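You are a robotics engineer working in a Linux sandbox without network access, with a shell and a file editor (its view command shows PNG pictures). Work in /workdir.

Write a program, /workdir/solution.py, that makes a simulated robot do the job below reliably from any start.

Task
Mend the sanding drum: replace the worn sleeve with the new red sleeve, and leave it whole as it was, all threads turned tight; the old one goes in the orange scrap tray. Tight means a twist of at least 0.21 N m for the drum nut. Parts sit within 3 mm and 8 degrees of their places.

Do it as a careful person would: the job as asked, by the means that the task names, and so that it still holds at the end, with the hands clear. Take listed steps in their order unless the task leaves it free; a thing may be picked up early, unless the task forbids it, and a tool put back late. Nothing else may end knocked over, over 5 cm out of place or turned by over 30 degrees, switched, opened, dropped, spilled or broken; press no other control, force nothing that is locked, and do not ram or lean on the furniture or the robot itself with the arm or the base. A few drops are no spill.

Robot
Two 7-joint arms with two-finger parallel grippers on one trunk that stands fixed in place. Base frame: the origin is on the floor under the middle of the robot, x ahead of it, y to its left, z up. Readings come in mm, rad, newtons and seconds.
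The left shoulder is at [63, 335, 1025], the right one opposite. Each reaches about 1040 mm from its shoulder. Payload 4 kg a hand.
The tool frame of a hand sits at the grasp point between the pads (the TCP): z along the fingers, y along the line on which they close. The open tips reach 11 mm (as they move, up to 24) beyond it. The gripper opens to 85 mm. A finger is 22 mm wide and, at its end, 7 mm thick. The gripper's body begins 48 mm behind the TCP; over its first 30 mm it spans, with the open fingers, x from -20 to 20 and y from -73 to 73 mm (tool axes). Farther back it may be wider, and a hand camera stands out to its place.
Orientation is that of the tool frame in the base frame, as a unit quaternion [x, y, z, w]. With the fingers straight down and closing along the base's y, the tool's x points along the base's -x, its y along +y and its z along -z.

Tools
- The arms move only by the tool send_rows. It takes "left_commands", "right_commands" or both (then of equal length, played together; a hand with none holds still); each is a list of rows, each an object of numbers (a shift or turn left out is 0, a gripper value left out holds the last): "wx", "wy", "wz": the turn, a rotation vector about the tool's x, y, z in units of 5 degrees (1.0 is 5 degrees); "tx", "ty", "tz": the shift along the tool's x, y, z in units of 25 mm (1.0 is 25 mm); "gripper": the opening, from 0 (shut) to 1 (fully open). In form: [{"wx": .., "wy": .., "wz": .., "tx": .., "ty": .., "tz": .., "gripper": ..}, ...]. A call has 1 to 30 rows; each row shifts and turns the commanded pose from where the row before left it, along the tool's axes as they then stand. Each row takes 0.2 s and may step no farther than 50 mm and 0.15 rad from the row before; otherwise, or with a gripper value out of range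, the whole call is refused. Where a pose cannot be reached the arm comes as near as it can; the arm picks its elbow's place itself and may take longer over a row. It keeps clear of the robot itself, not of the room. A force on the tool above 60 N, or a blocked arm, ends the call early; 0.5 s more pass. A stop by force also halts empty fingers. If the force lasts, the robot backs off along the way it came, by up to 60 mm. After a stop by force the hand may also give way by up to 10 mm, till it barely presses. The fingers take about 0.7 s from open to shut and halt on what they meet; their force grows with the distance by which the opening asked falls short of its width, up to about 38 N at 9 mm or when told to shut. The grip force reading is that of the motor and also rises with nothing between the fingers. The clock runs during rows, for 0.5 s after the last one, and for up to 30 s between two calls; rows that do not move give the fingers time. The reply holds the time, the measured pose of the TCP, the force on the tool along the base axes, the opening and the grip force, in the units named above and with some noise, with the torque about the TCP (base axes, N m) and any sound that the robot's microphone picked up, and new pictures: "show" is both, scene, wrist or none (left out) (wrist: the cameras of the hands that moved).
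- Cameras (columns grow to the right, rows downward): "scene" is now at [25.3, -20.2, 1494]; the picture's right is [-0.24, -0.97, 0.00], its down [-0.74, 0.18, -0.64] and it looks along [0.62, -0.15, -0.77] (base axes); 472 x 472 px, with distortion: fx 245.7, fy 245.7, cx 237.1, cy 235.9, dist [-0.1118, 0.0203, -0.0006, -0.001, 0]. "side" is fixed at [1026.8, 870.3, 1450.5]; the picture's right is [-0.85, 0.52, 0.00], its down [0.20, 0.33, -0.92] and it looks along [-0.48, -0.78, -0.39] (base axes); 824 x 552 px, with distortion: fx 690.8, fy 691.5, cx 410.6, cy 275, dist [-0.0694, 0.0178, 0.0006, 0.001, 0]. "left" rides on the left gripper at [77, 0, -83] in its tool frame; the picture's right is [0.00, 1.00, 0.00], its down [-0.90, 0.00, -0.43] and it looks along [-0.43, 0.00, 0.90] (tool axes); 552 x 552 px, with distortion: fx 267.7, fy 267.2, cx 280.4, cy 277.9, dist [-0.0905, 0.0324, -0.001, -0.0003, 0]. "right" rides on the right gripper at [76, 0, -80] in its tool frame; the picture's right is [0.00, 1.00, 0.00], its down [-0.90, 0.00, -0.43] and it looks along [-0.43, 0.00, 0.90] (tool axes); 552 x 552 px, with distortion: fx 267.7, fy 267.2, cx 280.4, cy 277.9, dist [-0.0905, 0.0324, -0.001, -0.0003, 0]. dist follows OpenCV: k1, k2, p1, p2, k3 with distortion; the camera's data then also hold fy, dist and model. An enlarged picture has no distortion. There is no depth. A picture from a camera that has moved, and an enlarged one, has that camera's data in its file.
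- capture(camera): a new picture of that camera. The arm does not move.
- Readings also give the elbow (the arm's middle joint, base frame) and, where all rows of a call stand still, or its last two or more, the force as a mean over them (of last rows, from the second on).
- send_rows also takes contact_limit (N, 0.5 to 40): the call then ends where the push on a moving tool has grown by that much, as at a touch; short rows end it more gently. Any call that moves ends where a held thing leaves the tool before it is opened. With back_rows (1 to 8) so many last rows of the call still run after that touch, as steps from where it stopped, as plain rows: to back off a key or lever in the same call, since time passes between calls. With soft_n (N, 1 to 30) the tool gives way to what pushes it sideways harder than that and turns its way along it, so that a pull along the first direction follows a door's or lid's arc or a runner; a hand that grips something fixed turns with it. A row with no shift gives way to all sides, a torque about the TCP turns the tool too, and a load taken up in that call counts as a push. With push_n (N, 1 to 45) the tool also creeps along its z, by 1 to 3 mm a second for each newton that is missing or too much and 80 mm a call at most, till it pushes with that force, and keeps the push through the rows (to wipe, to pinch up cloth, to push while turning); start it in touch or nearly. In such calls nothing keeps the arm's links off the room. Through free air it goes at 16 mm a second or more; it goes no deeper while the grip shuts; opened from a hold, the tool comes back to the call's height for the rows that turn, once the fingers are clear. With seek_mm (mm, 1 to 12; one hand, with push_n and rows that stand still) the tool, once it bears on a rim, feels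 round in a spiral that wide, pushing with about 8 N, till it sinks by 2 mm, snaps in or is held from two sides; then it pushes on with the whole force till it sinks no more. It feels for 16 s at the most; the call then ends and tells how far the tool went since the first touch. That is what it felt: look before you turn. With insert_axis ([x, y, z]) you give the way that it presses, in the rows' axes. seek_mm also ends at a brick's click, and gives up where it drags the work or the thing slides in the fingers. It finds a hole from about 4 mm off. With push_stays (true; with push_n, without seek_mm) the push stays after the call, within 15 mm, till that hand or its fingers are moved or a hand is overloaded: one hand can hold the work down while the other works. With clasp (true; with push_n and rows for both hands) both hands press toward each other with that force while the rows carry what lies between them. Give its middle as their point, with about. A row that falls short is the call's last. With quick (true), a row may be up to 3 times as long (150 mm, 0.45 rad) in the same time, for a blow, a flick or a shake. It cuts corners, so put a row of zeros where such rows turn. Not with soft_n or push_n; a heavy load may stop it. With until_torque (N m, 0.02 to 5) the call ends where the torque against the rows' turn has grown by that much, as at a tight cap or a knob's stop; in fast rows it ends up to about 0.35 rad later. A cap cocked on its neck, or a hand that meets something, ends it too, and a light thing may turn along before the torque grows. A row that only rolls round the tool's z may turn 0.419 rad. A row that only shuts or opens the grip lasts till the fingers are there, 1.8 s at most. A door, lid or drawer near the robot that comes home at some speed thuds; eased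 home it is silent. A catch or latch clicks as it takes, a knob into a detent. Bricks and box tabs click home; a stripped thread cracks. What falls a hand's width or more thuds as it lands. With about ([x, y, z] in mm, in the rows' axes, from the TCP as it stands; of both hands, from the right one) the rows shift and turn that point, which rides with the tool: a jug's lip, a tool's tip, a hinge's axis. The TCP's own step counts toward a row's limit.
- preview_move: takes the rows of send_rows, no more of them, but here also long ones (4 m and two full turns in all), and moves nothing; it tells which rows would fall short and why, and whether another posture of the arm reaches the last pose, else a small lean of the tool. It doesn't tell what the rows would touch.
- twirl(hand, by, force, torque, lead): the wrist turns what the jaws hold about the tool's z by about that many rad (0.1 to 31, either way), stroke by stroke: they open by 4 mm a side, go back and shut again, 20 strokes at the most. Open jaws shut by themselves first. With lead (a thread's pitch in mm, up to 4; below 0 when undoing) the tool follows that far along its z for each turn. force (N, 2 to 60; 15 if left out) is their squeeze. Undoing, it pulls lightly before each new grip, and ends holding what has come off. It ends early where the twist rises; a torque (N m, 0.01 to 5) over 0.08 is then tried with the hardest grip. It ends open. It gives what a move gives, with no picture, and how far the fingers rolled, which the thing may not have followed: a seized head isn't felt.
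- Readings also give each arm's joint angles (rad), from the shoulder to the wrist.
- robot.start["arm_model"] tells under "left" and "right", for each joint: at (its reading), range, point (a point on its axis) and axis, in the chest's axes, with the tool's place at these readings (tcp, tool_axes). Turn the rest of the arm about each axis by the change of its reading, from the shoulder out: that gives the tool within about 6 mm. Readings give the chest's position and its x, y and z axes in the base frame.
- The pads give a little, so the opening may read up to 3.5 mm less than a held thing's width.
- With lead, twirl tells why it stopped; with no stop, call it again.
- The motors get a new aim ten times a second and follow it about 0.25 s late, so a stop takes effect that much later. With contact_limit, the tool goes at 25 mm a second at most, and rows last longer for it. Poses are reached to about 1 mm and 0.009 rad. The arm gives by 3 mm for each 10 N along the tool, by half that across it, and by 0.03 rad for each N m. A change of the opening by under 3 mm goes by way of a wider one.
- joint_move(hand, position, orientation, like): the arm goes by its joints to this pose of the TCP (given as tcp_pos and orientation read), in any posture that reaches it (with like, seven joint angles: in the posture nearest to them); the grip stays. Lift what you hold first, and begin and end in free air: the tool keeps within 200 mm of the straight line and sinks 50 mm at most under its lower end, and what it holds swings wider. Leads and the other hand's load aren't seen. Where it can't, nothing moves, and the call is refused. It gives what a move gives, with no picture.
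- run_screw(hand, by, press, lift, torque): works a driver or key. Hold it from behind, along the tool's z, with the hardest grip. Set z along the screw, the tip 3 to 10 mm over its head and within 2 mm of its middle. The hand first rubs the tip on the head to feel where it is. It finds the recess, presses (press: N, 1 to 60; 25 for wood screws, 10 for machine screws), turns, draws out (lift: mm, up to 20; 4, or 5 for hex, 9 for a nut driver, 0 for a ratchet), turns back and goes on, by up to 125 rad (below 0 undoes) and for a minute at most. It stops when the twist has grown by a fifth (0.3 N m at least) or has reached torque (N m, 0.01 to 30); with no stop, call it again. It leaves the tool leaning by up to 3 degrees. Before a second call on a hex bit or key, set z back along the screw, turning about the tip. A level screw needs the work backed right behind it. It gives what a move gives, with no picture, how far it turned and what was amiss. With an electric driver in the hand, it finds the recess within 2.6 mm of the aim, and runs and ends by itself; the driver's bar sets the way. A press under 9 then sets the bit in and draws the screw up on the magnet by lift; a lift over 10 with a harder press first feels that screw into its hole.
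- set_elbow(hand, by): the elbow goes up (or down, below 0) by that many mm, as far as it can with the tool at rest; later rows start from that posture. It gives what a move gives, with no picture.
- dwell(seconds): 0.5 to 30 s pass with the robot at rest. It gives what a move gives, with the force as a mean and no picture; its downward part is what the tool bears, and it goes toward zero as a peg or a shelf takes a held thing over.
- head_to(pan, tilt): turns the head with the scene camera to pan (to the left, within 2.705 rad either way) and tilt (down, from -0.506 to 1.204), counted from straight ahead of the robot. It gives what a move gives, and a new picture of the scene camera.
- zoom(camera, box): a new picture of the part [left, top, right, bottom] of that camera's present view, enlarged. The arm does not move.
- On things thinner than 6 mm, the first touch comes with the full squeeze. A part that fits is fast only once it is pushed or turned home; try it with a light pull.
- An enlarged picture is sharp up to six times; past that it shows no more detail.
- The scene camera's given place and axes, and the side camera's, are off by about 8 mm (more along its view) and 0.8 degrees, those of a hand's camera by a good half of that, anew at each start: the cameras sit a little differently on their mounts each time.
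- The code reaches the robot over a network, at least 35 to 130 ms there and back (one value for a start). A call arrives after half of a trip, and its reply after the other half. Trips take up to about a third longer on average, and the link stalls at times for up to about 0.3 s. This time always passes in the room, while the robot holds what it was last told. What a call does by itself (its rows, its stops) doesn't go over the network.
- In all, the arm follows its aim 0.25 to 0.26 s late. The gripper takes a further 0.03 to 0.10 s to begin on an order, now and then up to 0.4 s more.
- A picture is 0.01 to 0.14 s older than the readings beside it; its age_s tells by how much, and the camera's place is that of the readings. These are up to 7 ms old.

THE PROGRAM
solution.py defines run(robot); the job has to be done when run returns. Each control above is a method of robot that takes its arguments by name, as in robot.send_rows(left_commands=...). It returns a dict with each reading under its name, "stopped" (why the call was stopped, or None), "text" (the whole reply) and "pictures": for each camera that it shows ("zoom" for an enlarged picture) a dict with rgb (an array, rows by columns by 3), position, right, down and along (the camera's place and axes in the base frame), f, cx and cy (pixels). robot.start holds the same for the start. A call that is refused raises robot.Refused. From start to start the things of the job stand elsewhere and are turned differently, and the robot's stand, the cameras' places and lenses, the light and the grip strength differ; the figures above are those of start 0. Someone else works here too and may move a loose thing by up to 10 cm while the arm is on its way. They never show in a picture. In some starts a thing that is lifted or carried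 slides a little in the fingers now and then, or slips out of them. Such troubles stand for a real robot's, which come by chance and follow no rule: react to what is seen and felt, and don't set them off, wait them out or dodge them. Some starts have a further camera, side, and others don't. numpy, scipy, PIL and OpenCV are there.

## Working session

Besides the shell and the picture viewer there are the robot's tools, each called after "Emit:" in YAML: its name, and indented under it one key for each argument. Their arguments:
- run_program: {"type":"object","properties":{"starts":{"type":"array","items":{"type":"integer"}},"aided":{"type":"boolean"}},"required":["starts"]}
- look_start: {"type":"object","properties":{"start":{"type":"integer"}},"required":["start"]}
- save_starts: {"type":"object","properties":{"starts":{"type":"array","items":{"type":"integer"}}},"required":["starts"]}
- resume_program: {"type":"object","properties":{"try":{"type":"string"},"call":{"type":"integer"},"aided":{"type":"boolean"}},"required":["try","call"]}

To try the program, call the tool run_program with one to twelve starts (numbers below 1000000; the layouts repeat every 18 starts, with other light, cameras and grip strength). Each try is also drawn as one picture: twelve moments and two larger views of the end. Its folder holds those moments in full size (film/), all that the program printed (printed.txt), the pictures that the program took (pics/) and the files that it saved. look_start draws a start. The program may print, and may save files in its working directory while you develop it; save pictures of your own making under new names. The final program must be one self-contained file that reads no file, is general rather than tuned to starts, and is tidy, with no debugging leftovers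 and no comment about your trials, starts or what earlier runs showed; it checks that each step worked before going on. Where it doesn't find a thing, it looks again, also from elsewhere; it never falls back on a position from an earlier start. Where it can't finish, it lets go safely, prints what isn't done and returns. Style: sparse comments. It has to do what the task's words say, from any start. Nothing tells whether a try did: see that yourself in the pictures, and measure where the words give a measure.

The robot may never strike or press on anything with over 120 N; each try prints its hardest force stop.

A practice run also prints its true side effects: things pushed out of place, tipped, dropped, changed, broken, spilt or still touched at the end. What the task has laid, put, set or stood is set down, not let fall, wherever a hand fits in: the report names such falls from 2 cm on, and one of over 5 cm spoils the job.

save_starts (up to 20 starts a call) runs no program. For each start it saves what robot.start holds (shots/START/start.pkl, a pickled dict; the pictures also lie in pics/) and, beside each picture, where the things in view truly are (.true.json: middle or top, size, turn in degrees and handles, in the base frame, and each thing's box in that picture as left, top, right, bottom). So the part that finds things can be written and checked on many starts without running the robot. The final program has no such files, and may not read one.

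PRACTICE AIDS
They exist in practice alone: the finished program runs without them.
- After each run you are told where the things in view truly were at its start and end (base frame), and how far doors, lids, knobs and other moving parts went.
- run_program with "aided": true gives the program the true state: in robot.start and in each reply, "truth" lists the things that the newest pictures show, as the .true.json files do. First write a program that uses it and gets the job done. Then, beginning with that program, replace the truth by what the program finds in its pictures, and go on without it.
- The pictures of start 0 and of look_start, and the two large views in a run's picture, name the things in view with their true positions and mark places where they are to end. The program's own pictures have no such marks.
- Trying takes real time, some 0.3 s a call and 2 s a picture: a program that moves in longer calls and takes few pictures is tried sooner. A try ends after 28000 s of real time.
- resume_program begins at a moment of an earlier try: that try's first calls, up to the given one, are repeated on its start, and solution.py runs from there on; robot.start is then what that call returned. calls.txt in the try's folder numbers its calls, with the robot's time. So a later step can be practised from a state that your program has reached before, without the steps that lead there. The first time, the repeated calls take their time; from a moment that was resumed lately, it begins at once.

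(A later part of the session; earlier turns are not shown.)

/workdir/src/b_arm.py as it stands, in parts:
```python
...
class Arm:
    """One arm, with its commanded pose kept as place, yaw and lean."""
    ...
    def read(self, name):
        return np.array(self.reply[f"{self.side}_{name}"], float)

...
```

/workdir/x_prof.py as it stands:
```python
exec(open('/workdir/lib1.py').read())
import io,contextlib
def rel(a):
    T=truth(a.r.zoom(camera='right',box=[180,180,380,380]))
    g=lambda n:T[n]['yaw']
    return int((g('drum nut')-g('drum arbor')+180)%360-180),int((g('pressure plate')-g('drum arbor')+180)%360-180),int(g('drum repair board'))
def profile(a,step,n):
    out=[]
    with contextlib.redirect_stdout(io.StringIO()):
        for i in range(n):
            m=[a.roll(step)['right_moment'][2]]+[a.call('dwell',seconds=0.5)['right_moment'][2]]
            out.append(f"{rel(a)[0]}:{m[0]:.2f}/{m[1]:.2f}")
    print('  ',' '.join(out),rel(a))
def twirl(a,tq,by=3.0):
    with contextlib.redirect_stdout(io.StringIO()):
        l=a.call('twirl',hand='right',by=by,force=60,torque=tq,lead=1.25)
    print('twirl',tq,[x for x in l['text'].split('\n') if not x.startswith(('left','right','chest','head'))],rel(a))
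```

```bash
cd /workdir && sed -n '/^\[32[0-9] /,$p' runs/014_start4/log.txt | cut -c1-330 | head -50; cat slides.py; ls runs/014_start4 | grep -v "^[pf][0-9]"
```

```text
[320 553s] send_rows 1r  [654.4, -10.9, 947.4] F[0.9, 0.8, -0.1] M[0.03, 0.02, 0.04] w29.7 g33.5 q7 2.801  
[320 553s] >> regrip [0.3  0.07 0.24] [ 0.9  0.8 -0.1]
[321 559s] send_rows 14r {'until_torque': 0.14} [653.8, -10.8, 946.0] F[0.7, 0.1, 0.1] M[0.01, -0.02, 0.01] w29.7 g34.3 q7 -2.517  
[321 559s] >> stroke  2.945 [0.7 0.1 0.1] [ 0.01 -0.02  0.01]
[322 560s] send_rows 1r  [653.8, -10.8, 946.0] F[0.1, 0.1, 0.6] M[0.01, 0.0, 0.01] w39.5 g0.0 q7 -2.515  
[323 566s] send_rows 14r  [654.3, -11.4, 946.8] F[0.0, 0.1, 0.4] M[-0.08, 0.0, 0.01] w39.5 g0.1 q7 2.768  
[324 568s] send_rows 1r  [654.5, -11.5, 946.5] F[0.0, -0.1, -0.6] M[-0.01, 0.0, -0.03] w30.2 g33.5 q7 2.768  
[324 568s] >> regrip [ 0.4  -0.53  0.47] [ 0.  -0.1 -0.6]
[325 574s] send_rows 14r {'until_torque': 0.14} [653.8, -10.4, 945.1] F[-0.2, -0.4, 2.2] M[-0.05, 0.0, 0.02] w30.2 g33.4 q7 -2.508  
[325 574s] >> stroke  1.809 [-0.2 -0.4  2.2] [-0.05  0.    0.02]
[326 575s] send_rows 1r  [653.9, -10.6, 944.1] F[0.2, 0.6, -0.6] M[0.0, -0.02, 0.04] w39.0 g0.1 q7 -2.506  
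[327 581s] send_rows 14r  [654.6, -11.0, 944.1] F[0.5, -0.1, -0.1] M[0.03, -0.01, 0.0] w39.0 g0.0 q7 2.772  
[328 582s] send_rows 1r  [654.5, -10.9, 944.5] F[-0.8, -0.2, 0.5] M[0.01, -0.01, 0.01] w29.7 g33.4 q7 2.772  
[328 582s] >> regrip [ 0.4   0.07 -0.39] [-0.8 -0.2  0.5]
[329 588s] send_rows 14r {'until_torque': 0.14} [654.2, -10.5, 943.5] F[0.0, 0.6, 0.5] M[0.06, 0.03, 0.03] w29.7 g33.8 q7 -2.498  
[329 588s] >> stroke  0.673 [0.  0.6 0.5] [0.06 0.03 0.03]
[330 590s] send_rows 1r  [654.1, -11.3, 943.6] F[0.0, -0.4, -0.3] M[0.01, 0.05, 0.0] w39.4 g0.1 q7 -2.494  
[331 596s] send_rows 14r  [654.9, -10.9, 943.2] F[0.4, -0.1, 0.3] M[0.02, -0.01, 0.0] w39.4 g0.1 q7 2.775  
[332 597s] send_rows 1r  [654.8, -10.8, 943.4] F[0.0, 0.3, -0.7] M[0.01, 0.02, 0.01] w29.6 g33.4 q7 2.772  
[332 597s] >> regrip [ 0.7   0.17 -0.36] [ 0.   0.3 -0.7]
[333 602s] send_rows 14r {'until_torque': 0.14} [654.4, -11.4, 942.7] F[-0.9, 0.4, 1.3] M[-0.06, 0.04, -0.01] w29.6 g33.6 q7 -0.918 stopped in row 11 (right hand): the torque grew by the amount asked; the commanded pose is 
[333 602s] >> stroke stopped in row 11 (right hand): the torque grew by the amoun 0.000 [-0.9  0.4  1.3] [-0.06  0.04 -0.01]
[334 603s] send_rows 1r  [654.3, -11.5, 942.8] F[-0.5, 0.3, -0.3] M[-0.01, -0.02, -0.01] w38.8 g0.1 q7 -0.918  
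[335 605s] send_rows 3r  [654.0, -12.1, 942.7] F[-0.2, -0.1, 0.0] M[0.0, -0.02, 0.01] w38.8 g0.2 q7 -0.171  
[336 606s] send_rows 1r  [654.4, -10.9, 942.9] F[0.0, 0.3, -0.3] M[0.03, 0.05, -0.02] w38.8 g0.0 q7 -0.175  
[337 638s] twirl 0r {'hand': 'right', 'by': 4.0, 'force': 60, 'torque': 0.357, 'lead': 1.25} [653.9, -10.8, 943.4] F[-0.5, 0.1, 0.1] M[-0.03, 0.01, -0.01] w44.9 g0.0 q7 -0.538 the twist at the wrist rose to the torque asked for 
[337 638s] >> twirl 0.357 the twist at the wrist rose to the torque asked for 3.089
[338 639s] send_rows 1r  [653.8, -10.9, 943.4] F[0.6, -0.3, 0.1] M[0.04, 0.03, -0.03] w38.9 g0.0 q7 -0.538  
[339 640s] send_rows 2r  [654.2, -10.1, 943.5] F[-0.5, 0.0, 0.3] M[-0.02, 0.0, 0.02] w38.9 g0.1 q7 -0.087  
[340 641s] send_rows 1r  [653.4, -11.8, 943.1] F[-0.7, 0.4, -0.2] M[0.01, -0.02, 0.0] w38.9 g0.1 q7 -0.093  
[341 656s] twirl 0r {'hand': 'right', 'by': 4.0, 'force': 60, 'torque': 0.3045, 'lead': 1.25} [653.3, -11.3, 942.7] F[-0.8, 0.0, -0.5] M[-0.04, -0.02, -0.02] w44.3 g0.2 q7 -0.585 the twist at the wrist rose to the torque asked for 
[341 656s] >> twirl 0.304 the twist at the wrist rose to the torque asked for 0.401
[342 657s] send_rows 2r  [653.0, -10.6, 980.9] F[0.3, -0.1, -0.6] M[-0.01, 0.05, -0.02] w44.3 g0.0 q7 -0.545  
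[343 662s] send_rows 22r  [690.4, -21.1, 981.1] F[0.1, -0.8, -0.3] M[-0.01, 0.0, 0.01] w44.3 g0.1 q7 2.292  
[344 662s] zoom  |new red sleeve [655.0, -10.0, 862.0] t0 y150.0 |blue parting ring [654.0, -9.0, 879.0] t0 y105.0 |yellow sleeve [654.0, -10.0, 896.0] t0 y116.0 |pressure plate [653.0, -10.0, 912.0] t0 y114.0 |drum nut [654.0, -10.0, 923.0] t0 y159.0 |worn sleeve [748.0, -109.0, 827.0] t0 y152.0 |scrap [746.0, -109.0, 814.0] tN
[344 662s] >> arbor rough [653.72  -9.59 929.17] 0.981
[344 662s] >> arbor [653.72  -9.59 929.17] 0.981
[345 662s] zoom 
[346 662s] zoom 
[346 662s] >> inspect [  0.14  -0.11 121.46] 0.963 [np.float64(0.0), np.float64(0.6666666666666666), np.float64(0.84)]
[346 662s] >> TROUBLE the drum does not look whole
[347 665s] send_rows 2r  [689.4, -19.6, 981.5] F[-0.5, -0.7, -0.3] M[0.01, 0.03, -0.01] w44.3 g0.1 q7 2.288  
[348 665s] zoom 
[348 665s] >> arbor rough [653.73 -10.01 929.17] 0.979
[348 665s] >> arbor [653.73 -10.01 929.17] 0.979
[349 665s] zoom 
[350 665s] zoom 
[350 665s] >> inspect [ -0.03  -0.07 121.46] 0.973 [np.float64(0.0), np.float64(0.7777777777777778), np.float64(0.84)]
[350 665s] >> TROUBLE the drum does not look whole
[351 668s] send_rows 4r  [690.2, -19.5, 1061.0] F[-0.4, 0.6, -1.1] M[0.03, 0.01, -0.03] w44.7 g0.0 q7 2.288  
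import sys,glob,re,pickle,numpy as np
from scipy.spatial.transform import Rotation
np.set_printoptions(precision=1,suppress=True)
N={'drum nut':'drum nut','pressure plate':'pressure plate','yellow sleeve':'yellow sleeve','parting ring':'blue parting ring','worn sleeve':'worn sleeve','red sleeve':'new red sleeve'}
def records(run):
    log=open(run+'/log.txt').read();part=None
    for l in log.splitlines():
        m=re.match(r'\[(\d+) \d+s\] >> (grip|reference|in hand|TROUBLE) ?(.*)',l)
        if not m: continue
        if m[2]=='grip': part=m[3].split(' [')[0];continue
        if m[2]=='TROUBLE':
            yield int(m[1]),'TROUBLE',m[3],None,None;continue
        d=pickle.load(open(f'{run}/p{int(m[1]):04d}.pkl','rb'));t=[x for x in d['truth'] or [] if x['name']==N[part]]
        if not t: continue
        R=Rotation.from_quat(d['reply']['right_orientation']).as_matrix()
        yield int(m[1]),m[2],part,R.T@(np.array(t[0]['centre'])-d['reply']['right_tcp_pos']),t[0].get('tilt')
if __name__=='__main__':
  for run in sys.argv[1:]:
    out=[];ref=None
    for n,kind,part,p,tilt in records(run):
        if kind=='TROUBLE':
            if 'left the' in part: out.append(f'{n}:DROP {part[4:10]}')
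        elif kind=='reference': ref=p
        elif ref is not None:
            if np.linalg.norm(p-ref)>1.5 or tilt>1: out.append(f'{n}:{part[:6]} {p-ref} t{tilt}')
            ref=p
    print(run[5:],'; '.join(out))
calls.txt
film
film.png
log.txt
pics
printed.txt
solution.py
```

```bash
cd /workdir && sed -n '/^\[156 /,/^\[196 /p' runs/014_start5/log.txt | cut -c1-260
```

```text
[156 279s] zoom 
[156 279s] >> arbor rough [512.53 -81.64 929.26] 0.973
[156 279s] >> arbor [512.62 -81.64 929.26] 0.922
[157 281s] send_rows 5r  [511.7, -80.3, 908.0] F[-0.3, -0.1, -0.4] M[-0.04, -0.01, -0.03] w65.1 g0.0 q7 1.51  
[158 282s] send_rows 1r  [512.6, -81.6, 899.9] F[0.0, 0.3, 0.2] M[0.01, 0.0, -0.01] w65.1 g0.0 q7 1.506  
[159 283s] send_rows 4r {'contact_limit': 5} [512.8, -82.8, 884.0] F[0.1, -0.4, -1.5] M[-0.01, 0.0, 0.0] w65.1 g0.1 q7 1.496  
[160 284s] send_rows 1r {'contact_limit': 5} [512.2, -81.4, 885.3] F[-0.4, -0.7, -0.4] M[0.04, 0.02, -0.02] w65.1 g0.1 q7 1.494  
[161 286s] send_rows 1r  [512.2, -81.5, 885.4] F[1.0, -0.6, -0.1] M[0.04, -0.01, 0.01] w50.5 g33.3 q7 1.494  
[161 286s] >> grip worn sleeve [-0.42  0.14  0.73] 50.5 [ 1.  -0.6 -0.1]
[162 286s] zoom  |worn sleeve [512.0, -82.0, 862.0] t0 y140.0
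[162 286s] >> reference [ 0.56 -0.08 -0.24] [  1.04  -0.06 -57.29] 0.715
[163 290s] send_rows 16r {'contact_limit': 6} [512.3, -80.9, 947.2] F[-0.1, -0.1, 0.1] M[-0.01, -0.01, 0.01] w50.5 g33.6 q7 1.553  
[164 291s] send_rows 2r  [511.0, -81.7, 981.3] F[-0.2, 0.0, 0.9] M[-0.04, -0.03, 0.0] w50.0 g33.1 q7 1.574  
[165 294s] send_rows 10r  [630.6, -190.4, 981.7] F[-0.1, -0.1, 0.3] M[-0.03, -0.03, -0.04] w50.0 g32.8 q7 1.943  
[166 294s] capture  |worn sleeve [631.0, -190.0, 964.0] t0 y139.0 |drum arbor [512.0, -81.0, 870.0] t0 y140.0
[166 294s] >> tray 0.972 [array([ 608.71, -177.59,  838.06]), np.float64(0.7853981633974483)]
[167 296s] send_rows 5r  [606.9, -177.0, 981.7] F[-0.2, 0.2, -0.6] M[-0.03, 0.01, -0.02] w50.0 g33.6 q7 2.346  
[168 296s] zoom  |worn sleeve [607.0, -177.0, 964.0] t0 y169.0
[168 296s] >> in hand [-1.68  0.43  1.07] 0.691 [3.26 1.01 0.1 ] 0.826
[168 296s] >> slid
[169 298s] send_rows 5r  [606.6, -177.2, 890.2] F[1.0, 0.7, -0.2] M[0.0, -0.02, 0.02] w50.0 g33.8 q7 2.323  
[170 300s] send_rows 7r {'contact_limit': 4} [606.4, -177.9, 859.1] F[-0.7, 0.2, -0.9] M[0.0, -0.01, -0.03] w50.0 g32.9 q7 2.306  
[171 304s] send_rows 12r {'contact_limit': 3} [606.9, -177.1, 847.7] F[0.0, 0.6, 0.3] M[0.02, 0.01, -0.02] w50.0 g33.4 q7 2.3  
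[171 304s] >> TROUBLE the place for the worn sleeve is not free
[172 305s] send_rows 7r  [607.6, -177.1, 982.8] F[-0.9, -0.5, -0.6] M[0.0, 0.0, 0.02] w50.0 g33.4 q7 2.363  
[173 307s] send_rows 3r  [639.0, -177.3, 982.6] F[-0.3, -0.2, 0.3] M[-0.02, -0.01, 0.02] w50.0 g33.1 q7 2.442  
[174 307s] capture  |worn sleeve [639.0, -177.0, 965.0] t0 y169.0 |steel dish [955.0, 7.0, 807.0] t0 y135.0
[174 307s] >> tray 0.974 [array([ 608.71, -177.59,  838.06]), np.float64(0.7853981633974483)]
[175 308s] send_rows 3r  [609.1, -177.8, 982.2] F[-0.2, -0.1, -0.3] M[-0.03, 0.0, -0.01] w50.0 g33.1 q7 2.361  
[176 308s] zoom  |worn sleeve [609.0, -178.0, 964.0] t0 y169.0
[176 308s] >> in hand [ 0.02  0.26 -0.22] 0.293 [-0.23  1.43  0.03] 0.811
[177 311s] send_rows 5r  [605.3, -178.0, 890.4] F[0.1, 0.4, 0.8] M[0.02, 0.0, 0.0] w50.0 g33.7 q7 2.328  
[178 313s] send_rows 7r {'contact_limit': 4} [607.0, -178.2, 858.4] F[-0.1, 0.4, 0.3] M[0.0, 0.01, -0.03] w50.0 g32.9 q7 2.306  
[179 316s] send_rows 12r {'contact_limit': 3} [607.9, -177.4, 847.1] F[-0.6, 0.8, -0.3] M[0.02, -0.02, 0.03] w50.0 g33.4 q7 2.3  
[179 316s] >> TROUBLE the place for the worn sleeve is not free
[180 318s] send_rows 7r  [609.0, -177.5, 981.9] F[-0.6, -0.4, -0.4] M[0.0, 0.01, 0.03] w50.0 g33.5 q7 2.361  
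[181 319s] send_rows 3r  [638.9, -177.9, 981.0] F[0.1, -0.6, -0.6] M[-0.01, -0.01, 0.02] w50.0 g33.3 q7 2.436  
[182 319s] capture  |worn sleeve [639.0, -178.0, 969.0] t0 y169.0
[182 319s] >> tray 0.973 [array([ 608.71, -177.59,  838.06]), np.float64(0.7853981633974483)]
[183 321s] send_rows 3r  [609.8, -178.4, 981.9] F[-0.2, -0.2, 0.1] M[-0.02, 0.01, 0.01] w50.0 g33.9 q7 2.358  
[184 321s] zoom  |worn sleeve [610.0, -178.0, 971.0] t0 y169.0
[184 321s] >> in hand [-6.33 -0.56  6.01] 1.262 [ 1.06 -1.21  0.07] 0.740
[184 321s] >> slid
[185 323s] send_rows 5r  [601.0, -177.3, 896.2] F[0.1, 0.2, -0.3] M[0.0, -0.01, -0.01] w50.0 g33.7 q7 2.318  
[186 325s] send_rows 7r {'contact_limit': 4} [601.3, -177.5, 865.5] F[-0.1, 0.1, 0.8] M[0.02, 0.02, -0.03] w50.0 g33.1 q7 2.293  
[187 328s] send_rows 12r {'contact_limit': 3} [602.9, -177.0, 854.2] F[0.2, 0.0, 0.4] M[-0.04, 0.02, 0.0] w50.0 g33.5 q7 2.29  
[187 328s] >> TROUBLE the place for the worn sleeve is not free
[188 330s] send_rows 7r  [601.6, -177.3, 982.5] F[0.0, -0.6, -0.9] M[-0.01, 0.01, 0.03] w50.0 g32.3 q7 2.342  
[189 331s] send_rows 3r  [639.2, -177.7, 983.1] F[0.5, 0.4, 0.1] M[-0.03, 0.01, 0.0] w50.0 g32.3 q7 2.436  
[190 331s] capture  |worn sleeve [639.0, -178.0, 978.0] t1 y169.0
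[190 331s] >> tray 0.973 [array([ 608.71, -177.59,  838.06]), np.float64(0.7853981633974483)]
[191 333s] send_rows 3r  [610.7, -177.0, 980.9] F[-0.2, 0.2, -0.3] M[0.01, -0.01, 0.03] w50.0 g32.1 q7 2.358  
[192 333s] zoom  |worn sleeve [611.0, -177.0, 976.0] t1 y169.0
[192 333s] >> in hand [-5.78  1.32  1.29] 3.711 [-1.74  1.47 -0.03] 0.715
[192 333s] >> slid
[193 335s] send_rows 5r  [595.6, -179.7, 896.2] F[0.8, -0.7, 1.0] M[-0.01, 0.0, 0.02] w50.0 g32.4 q7 2.306  
[194 337s] send_rows 7r {'contact_limit': 4} [596.4, -179.4, 867.1] F[1.2, 0.2, -1.1] M[0.0, -0.03, -0.03] w50.0 g32.4 q7 2.279  
[195 340s] send_rows 12r {'contact_limit': 3} [597.1, -178.5, 855.4] F[0.0, 0.0, -0.3] M[-0.02, -0.05, 0.0] w50.0 g32.2 q7 2.274  
[195 340s] >> TROUBLE the place for the worn sleeve is not free
[196 342s] send_rows 7r  [597.1, -178.6, 982.5] F[-0.1, -0.5, -0.2] M[-0.02, -0.02, -0.02] w50.0 g32.7 q7 2.332  
```

```bash
cd /workdir && sed -n '/^\[243 /,/^\[256 /p' runs/014_start1/log.txt | cut -c1-260; echo; sed -n '/^\[100 /,/^\[109 /p' runs/014_start8/log.txt | cut -c1-260
```

```text
[243 392s] send_rows 1r {'contact_limit': 5} [580.3, 35.6, 831.6] F[-0.5, -0.2, -0.7] M[0.01, -0.02, -0.01] w68.4 g0.0 q7 1.014  
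[244 394s] send_rows 1r  [580.2, 35.6, 831.4] F[0.3, 0.0, 0.8] M[0.02, 0.0, 0.0] w53.1 g36.7 q7 1.014  
[244 394s] >> grip parting ring [ 1.   -0.43  0.2 ] 53.1 [0.3 0.  0.8]
[245 394s] zoom  |blue parting ring [580.0, 36.0, 814.0] t0 y95.0
[245 394s] >> reference [-1.47 -0.02  1.62] [  1.77   0.01 -57.27] 0.911
[246 395s] send_rows 2r  [579.1, 36.5, 844.4] F[0.3, 0.7, 0.5] M[0.02, -0.01, 0.01] w53.1 g36.1 q7 1.016  
[247 397s] send_rows 7r  [579.1, 36.5, 981.4] F[0.7, -0.5, 0.0] M[0.01, 0.0, 0.03] w52.6 g35.3 q7 1.077  
[248 400s] send_rows 8r  [649.2, -65.6, 981.6] F[0.4, -1.0, -0.4] M[0.01, 0.0, 0.0] w52.6 g34.9 q7 2.025  
[249 400s] zoom  |blue parting ring [649.0, -65.0, 971.0] t0 y139.0
[249 400s] >> arbor rough [618.21 -46.2  929.17] 0.911
[249 400s] >> arbor [618.44 -46.1  929.17] 0.989
[250 400s] zoom 
[250 400s] >> in hand [ 0.96  0.05 -1.29] 0.067 [-0.81  0.02  0.  ] 0.768
[251 402s] send_rows 2r  [617.4, -46.1, 980.8] F[-0.3, -0.3, -1.5] M[-0.01, 0.03, -0.01] w52.6 g34.7 q7 1.929  
[252 404s] send_rows 6r  [616.9, -46.4, 939.6] F[-0.3, -0.5, 0.2] M[0.04, -0.02, -0.01] w52.6 g34.7 q7 1.902  
[253 405s] send_rows 3r  [619.3, -46.5, 932.6] F[0.5, -1.0, -0.2] M[0.02, 0.03, 0.04] w52.6 g34.8 q7 1.904  
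[253 405s] >> over 0 [ 0.29 -0.08  3.2 ]
[254 406s] send_rows 5r {'contact_limit': 3} [618.4, -46.8, 926.8] F[-0.1, 0.9, -0.8] M[0.02, -0.02, -0.03] w52.6 g35.5 q7 1.899  
[255 408s] send_rows 7r {'contact_limit': 3} [618.8, -46.7, 901.0] F[0.4, -0.1, 1.2] M[0.02, 0.02, 0.0] w52.6 g35.1 q7 1.887  
[256 410s] send_rows 7r {'contact_limit': 3} [618.9, -46.8, 893.5] F[-0.2, 0.3, -0.1] M[0.0, -0.02, -0.04] w52.6 g35.4 q7 1.883  

[100 220s] send_rows 6r  [482.8, -57.2, 879.0] F[-0.6, 0.2, -1.7] M[0.01, -0.01, 0.0] w29.5 g44.2 q7 2.349  
[101 222s] send_rows 7r {'contact_limit': 4} [483.7, -58.6, 848.4] F[-0.5, -0.1, -0.6] M[0.02, -0.01, -0.01] w29.5 g43.7 q7 2.328  
[102 226s] send_rows 12r {'contact_limit': 3} [483.8, -57.8, 837.4] F[-0.2, 0.1, -0.4] M[-0.01, 0.01, 0.02] w29.5 g44.1 q7 2.316  
[102 226s] >> TROUBLE the place for the drum nut is not free
[103 228s] send_rows 8r  [483.8, -57.2, 982.6] F[0.0, 1.1, -1.0] M[-0.01, -0.01, -0.03] w29.5 g44.1 q7 2.454  
[104 230s] send_rows 7r  [456.2, 95.8, 1061.9] F[0.3, -0.1, -1.3] M[-0.03, 0.01, 0.01] w29.5 g43.8 q7 1.951  
[105 230s] capture  |drum nut [457.0, 96.0, 1041.0] t0 y-105.0
[105 230s] >> spot drum nut 92.652 [487.14 -56.65 809.86] 0.524 15.235
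[106 233s] send_rows 10r  [485.9, -56.3, 982.0] F[-0.7, 0.4, -1.2] M[-0.02, 0.03, 0.01] w29.5 g44.0 q7 2.454  
[107 233s] zoom  |drum nut [487.0, -56.0, 959.0] t0 y-75.0
[107 233s] >> in hand [ 0.85 -0.16  1.3 ] 1.481 [-1.28  0.09  0.02] 0.987
[107 233s] >> slid
[108 235s] send_rows 6r  [483.7, -57.1, 880.6] F[0.8, -0.7, -0.9] M[0.02, -0.02, 0.02] w29.5 g44.0 q7 2.351  
[109 237s] send_rows 7r {'contact_limit': 4} [484.2, -57.5, 849.6] F[-0.2, 0.7, 0.1] M[0.02, -0.01, 0.03] w29.5 g43.7 q7 2.327  
```

```bash
cd /workdir && cat lib1.py; cat lib0.py | head -70; cat runs/014_start4/printed.txt; tail -12 runs/014_start4/calls.txt | cut -c1-200; grep -o "|drum nut [^|]*" runs/014_start4/log.txt | head -3;  grep -o "|drum arbor [^|]*" runs/014_start4/log.txt | sed -n '1p;$p'
```

```text
import numpy as np, pickle, cv2, time
from scipy.spatial.transform import Rotation as Rot
np.set_printoptions(precision=2,suppress=True,linewidth=200)
def down(yaw):
    return Rot.from_euler('z',yaw).as_matrix()@np.diag([-1.,1,-1])
class Arm:
    def __init__(s,robot,hand):
        s.r=robot;s.h=hand;s.last=robot.start;s.cp=s.pos();s.cR=s.rot()
    def pos(s): return np.array(s.last[s.h+'_tcp_pos'],float)
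    def rot(s): return Rot.from_quat(s.last[s.h+'_orientation']).as_matrix()
    def call(s,name,tag='',**k):
        l=getattr(s.r,name)(**k);h=s.h
        if h+'_tcp_pos' in l:
            s.last=l
            print(name,tag,'t',l['time_s'],l[h+'_tcp_pos'],'err',s.pos()-s.cp,Rot.from_matrix(s.rot()@s.cR.T).as_rotvec(degrees=True),'F',l[h+'_ft_force'],'M',l[h+'_moment'],'w',l[h+'_width'],l[h+'_grip_force'],'q7',l[h+'_joint angles'][6],l['stopped'] or '')
        return l
    def rows(s,rows,tag='',**k):
        for r in rows:
            s.cp=s.cp+s.cR@np.array([r.get('t'+a,0) for a in 'xyz'])*25
            s.cR=s.cR@Rot.from_rotvec(np.radians([5*r.get('w'+a,0) for a in 'xyz'])).as_matrix()
        l=s.call('send_rows',tag,**{s.h+'_commands':rows},**k)
        if l['stopped']: s.cp=s.pos()
        return l
    def plan(s,p,R=None,step=40,turn=0.145,grip=None):
        p0,R0=s.cp,s.cR
        if R is None:R=R0
        rv=Rot.from_matrix(R0.T@R).as_rotvec();d=np.array(p)-p0
        n=int(max(1,np.ceil(np.linalg.norm(d)/step),np.ceil(np.linalg.norm(rv)/turn)))
        out=[]
        for i in range(n):
            Ri=R0@Rot.from_rotvec(rv*i/n).as_matrix()
            t=Ri.T@d/n/25;w=np.degrees(rv/n)/5
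            r=dict(tx=t[0],ty=t[1],tz=t[2],wx=w[0],wy=w[1],wz=w[2])
            if grip is not None:r['gripper']=grip
            out.append({a:float(b) for a,b in r.items()})
        return out
    def go(s,p,R=None,step=40,grip=None,tag='',**k):
        rows=s.plan(p,R,step,grip=grip)
        for i in range(0,len(rows),30): l=s.rows(rows[i:i+30],tag,**k)
        return l
    def roll(s,ang):
        n=int(np.ceil(abs(ang)/0.41));return s.rows([dict(wz=float(np.degrees(ang/n)/5))]*n,'roll')
    def grip(s,g,**k): return s.rows([dict(gripper=g)],**k)
    def snap(s,tag,box=None,cam=None):
        cam=cam or s.h
        l=s.call('zoom',camera=cam,box=[int(b) for b in box]) if box is not None else s.call('capture',camera=cam)
        p=l['pictures']['zoom' if box is not None else cam]
        pickle.dump(dict(pic=p,pos=s.pos(),rot=s.rot(),cp=s.cp,cR=s.cR,width=s.last[s.h+'_width'],truth=l.get('truth')),open(f'{tag}.pkl','wb'))
        if cam==s.h: print('   snap',tag,s.rot().T@(p['position']-s.pos()))
        return p
    def look(s,tag,P,half):
        c=s.rot().T@(np.array(P)-s.pos())-[77,0,-82]
        x=c[1];y=c@[-.902,0,-.431];z=c@[-.431,0,.902]
        u=280+268*x/z;v=278+268*y/z;h=max(46,268*half/z)
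        return s.snap(tag,[u-h,v-h,u+h,v+h])
def truth(l): return {x['name']:x for x in l['truth']}
import numpy as np, pickle, cv2
from scipy.spatial.transform import Rotation as Rot
def down(yaw):
    return Rot.from_euler('z',yaw).as_matrix()@np.diag([-1.,1,-1])
class Arm:
    def __init__(s,robot,hand):
        s.r=robot;s.h=hand;s.last=robot.start;s.n=0;s.log=[]
    def pos(s): return np.array(s.last[s.h+'_tcp_pos'],float)
    def rot(s): return Rot.from_quat(s.last[s.h+'_orientation']).as_matrix()
    def call(s,name,quiet=False,**k):
        l=getattr(s.r,name)(**k);h=s.h
        if h+'_tcp_pos' in l: s.last=l
        else: print(name,list(l),l['text'])
        if not quiet:
            print(name,'t',l['time_s'],l[h+'_tcp_pos'],np.round(Rot.from_matrix(s.rot()@down(0).T).as_rotvec(degrees=True),2),'F',l[h+'_ft_force'],'M',l[h+'_moment'],'w',l[h+'_width'],l[h+'_grip_force'],'q7',l[h+'_joint angles'][6],'stop',l['stopped'])
            extra=[x for x in l['text'].split('\n') if not x.startswith(('time_s','left_','right_','chest','head'))]
            if extra: print('   ',extra)
        return l
    def rows(s,rows,**k):
        return s.call('send_rows',**{s.h+'_commands':rows},**k)
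    def plan(s,p,R=None,step=30,turn=0.13,grip=None):
        p0,R0=s.pos(),s.rot()
        if R is None:R=R0
        rv=Rot.from_matrix(R0.T@R).as_rotvec();d=np.array(p)-p0
        n=int(max(1,np.ceil(np.linalg.norm(d)/step),np.ceil(np.linalg.norm(rv)/turn)))
        out=[]
        for i in range(n):
            Ri=R0@Rot.from_rotvec(rv*i/n).as_matrix()
            t=Ri.T@d/n/25;w=np.degrees(rv/n)/5
            r=dict(tx=t[0],ty=t[1],tz=t[2],wx=w[0],wy=w[1],wz=w[2])
            if grip is not None:r['gripper']=grip
            out.append({a:float(b) for a,b in r.items()})
        return out
    def go(s,p,R=None,step=30,grip=None,**k):
        rows=s.plan(p,R,step,grip=grip)
        for i in range(0,len(rows),30): l=s.rows(rows[i:i+30],**k)
        return l
    def grip(s,g,**k): return s.rows([dict(gripper=g)],**k)
    def snap(s,tag,box=None,cam=None):
        cam=cam or s.h
        l=s.call('zoom',quiet=True,camera=cam,box=box) if box else s.call('capture',quiet=True,camera=cam)
        p=l['pictures']['zoom' if box else cam]
        pickle.dump(dict(pic=p,pos=s.pos(),rot=s.rot(),width=s.last[s.h+'_width'],truth=l.get('truth')),open(f'{tag}.pkl','wb'))
        return p
def truth(l):
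    t=l['truth']
    if isinstance(t,dict): t=t.get('things',t)
    return {x['name']:x for x in t}
Trying again: the parting ring left the fingers.
Trying again: the drum does not look whole.
Stopped: the drum does not look whole.
The red sleeve is on, the nut is tight and the worn sleeve is in the tray.
calls 351 time 668.3
340 641.3 s send_rows
341 655.8 s twirl
342 656.8 s send_rows
343 661.9 s send_rows
344 662.0 s zoom
345 662.5 s zoom
346 663.8 s zoom
347 664.9 s send_rows
348 665.1 s zoom
349 665.5 s zoom
350 666.8 s zoom
351 668.3 s send_rows
|drum nut [654.0, -11.0, 924.0] t0 y135.0 
|drum nut [655.0, -11.0, 931.0] t0 y-98.0 
|drum nut [621.0, -114.0, 962.0] t0 y-124.0
|drum arbor [654.0, -11.0, 870.0] t0 y135.0 
|drum arbor [654.0, -10.0, 870.0] t0 y127.0 
```

```bash
cd /workdir && cp solution.py v/solution_014.py && cat > solution.py <<'EOF'
exec(open('/workdir/x_prof.py').read())
def run(robot):
    a=Arm(robot,'right')
    def q(f,*x,**k):
        with contextlib.redirect_stdout(io.StringIO()): return f(*x,**k)
    def stroke(ang,per,**k):
        n=int(round(ang/per))
        l=q(a.rows,[dict(wz=float(np.degrees(per)/5))]*n,**k)
        m=[l['right_moment'][2]]+[q(a.call,'dwell',seconds=0.5)['right_moment'][2] for _ in range(2)]
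        print('stroke',ang,per,k,'M',m,'g',l['right_grip_force'],'w',l['right_width'],'q7',l['right_joint angles'][6],(l['stopped'] or '')[:40],rel(a),l['right_tcp_pos'])
    def back(ang):
        q(a.grip,39/85);q(a.roll,-ang);q(a.grip,0);q(a.rows,[{}])
    print(rel(a))
    back(3.0)
    stroke(2.4,0.4);stroke(2.0,0.4)
    back(4.4)
    stroke(1.0,0.1);stroke(1.0,0.1);stroke(2.4,0.4)
    back(4.4)
    stroke(0.6,0.03);stroke(1.0,0.2);stroke(2.8,0.4)
    back(4.4)
    stroke(4.4,0.4)
    q(a.grip,39/85);q(a.roll,-2.0)
    twirl(a,0.357,4.0);twirl(a,0.45,4.0);twirl(a,0.30,4.0)
EOF
```

```text
(no output)
```

Emit:
resume_program:
  try: "014_start4"
  call: 333
  aided: true

```text
start 4: the program ran to its end; ended at 708 s after 61 calls; force stops 0; side effects: none; picture: runs/015_start4/film.png
truly, at the start (base frame, mm): new red sleeve middle [554.0, 69.0, 823.0], turned 164.0 degrees; blue parting ring middle [654.0, -11.0, 879.0], turned 135.0 degrees; yellow sleeve middle [654.0, -11.0, 896.0], turned 135.0 degrees; pressure plate middle [654.0, -11.0, 913.0], turned 135.0 degrees; drum nut middle [654.0, -11.0, 924.0], turned 135.0 degrees; worn sleeve middle [654.0, -11.0, 862.0], turned 135.0 degrees; scrap top [750.0, -106.0, 814.0], turned 135.0 degrees; drum arbor middle [654.0, -11.0, 870.0], turned 135.0 degrees; drum repair board middle [633.0, -32.0, 819.0], turned 135.0 degrees
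truly, at the end (base frame, mm): new red sleeve middle [655.0, -11.0, 862.0], turned 156.0 degrees; blue parting ring middle [654.0, -10.0, 879.0], turned 140.0 degrees; yellow sleeve middle [654.0, -10.0, 896.0], turned 141.0 degrees; pressure plate middle [637.0, -87.0, 822.0], turned -78.0 degrees; drum nut middle [626.0, -116.0, 817.0], turned -120.0 degrees; worn sleeve middle [751.0, -106.0, 827.0], turned 154.0 degrees; scrap top [750.0, -106.0, 814.0], turned 135.0 degrees; drum arbor middle [654.0, -11.0, 870.0], turned 136.0 degrees; drum repair board middle [633.0, -32.0, 819.0], turned 135.0 degrees; orange scrap tray middle [750.0, -106.0, 824.0], turned 135.0 degrees; hilt button middle [824.0, 96.0, 839.0], slid to -0.0 (shut 0.0, open 2.0); prop hilt middle [862.0, 62.0, 818.0], turned 138.0 degrees; paste wax tin lid middle [919.0, 156.0, 830.0], turned 135.0 degrees; paste wax tin middle [919.0, 156.0, 816.0], turned 135.0 degrees; wooden mallet middle [834.0, 354.0, 829.0], turned -139.0 degrees
truly, parts that move: hilt button slides from 0 (shut) to 2 (open) mm: -0 at the start, -0 to -0 on the way, -0 at the end
(104, 146, 135)
stroke 2.4 0.4 {} M [0.02, 0.02, 0.0] g 27.2 w 0.0 q7 -2.066  (104, 146, 135) [655.6, -10.8, 958.3]
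stroke 2.0 0.4 {} M [-0.01, 0.0, -0.04] g 27.7 w 0.0 q7 -3.058  (104, 146, 135) [655.1, -10.3, 959.0]
stroke 1.0 0.1 {} M [-0.01, 0.03, -0.02] g 28.0 w 0.0 q7 -0.007  (104, 146, 135) [655.8, -10.1, 959.2]
stroke 1.0 0.1 {} M [0.01, 0.04, -0.01] g 27.1 w 0.0 q7 -0.979  (104, 146, 135) [655.9, -10.7, 959.7]
stroke 2.4 0.4 {} M [-0.03, 0.01, -0.01] g 27.4 w 0.0 q7 -3.065  (104, 146, 135) [655.1, -9.5, 959.5]
stroke 0.6 0.03 {} M [0.03, 0.02, 0.01] g 27.3 w 0.2 q7 0.4  (104, 146, 135) [655.2, -10.4, 959.0]
stroke 1.0 0.2 {} M [0.01, 0.01, 0.01] g 27.0 w 0.2 q7 -0.572  (104, 146, 135) [655.5, -10.2, 958.6]
stroke 2.8 0.4 {} M [0.04, -0.02, 0.0] g 27.3 w 0.2 q7 -3.065  (104, 146, 135) [654.8, -9.2, 958.9]
stroke 4.4 0.4 {} M [-0.02, -0.01, 0.02] g 27.5 w 0.0 q7 -3.063  (104, 146, 135) [655.1, -10.5, 959.1]
twirl 0.357 ['time_s: 703.4', 'fingers rolled: 0.0', 'strokes: 0', 'stopped: the jaws are shut, and hold nothing'] (104, 146, 135)
twirl 0.45 ['time_s: 705.8', 'fingers rolled: 0.0', 'strokes: 0', 'stopped: the jaws are shut, and hold nothing'] (104, 146, 135)
twirl 0.3 ['time_s: 708.1', 'fingers rolled: 0.0', 'strokes: 0', 'stopped: the jaws are shut, and hold nothing'] (104, 146, 135)
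```

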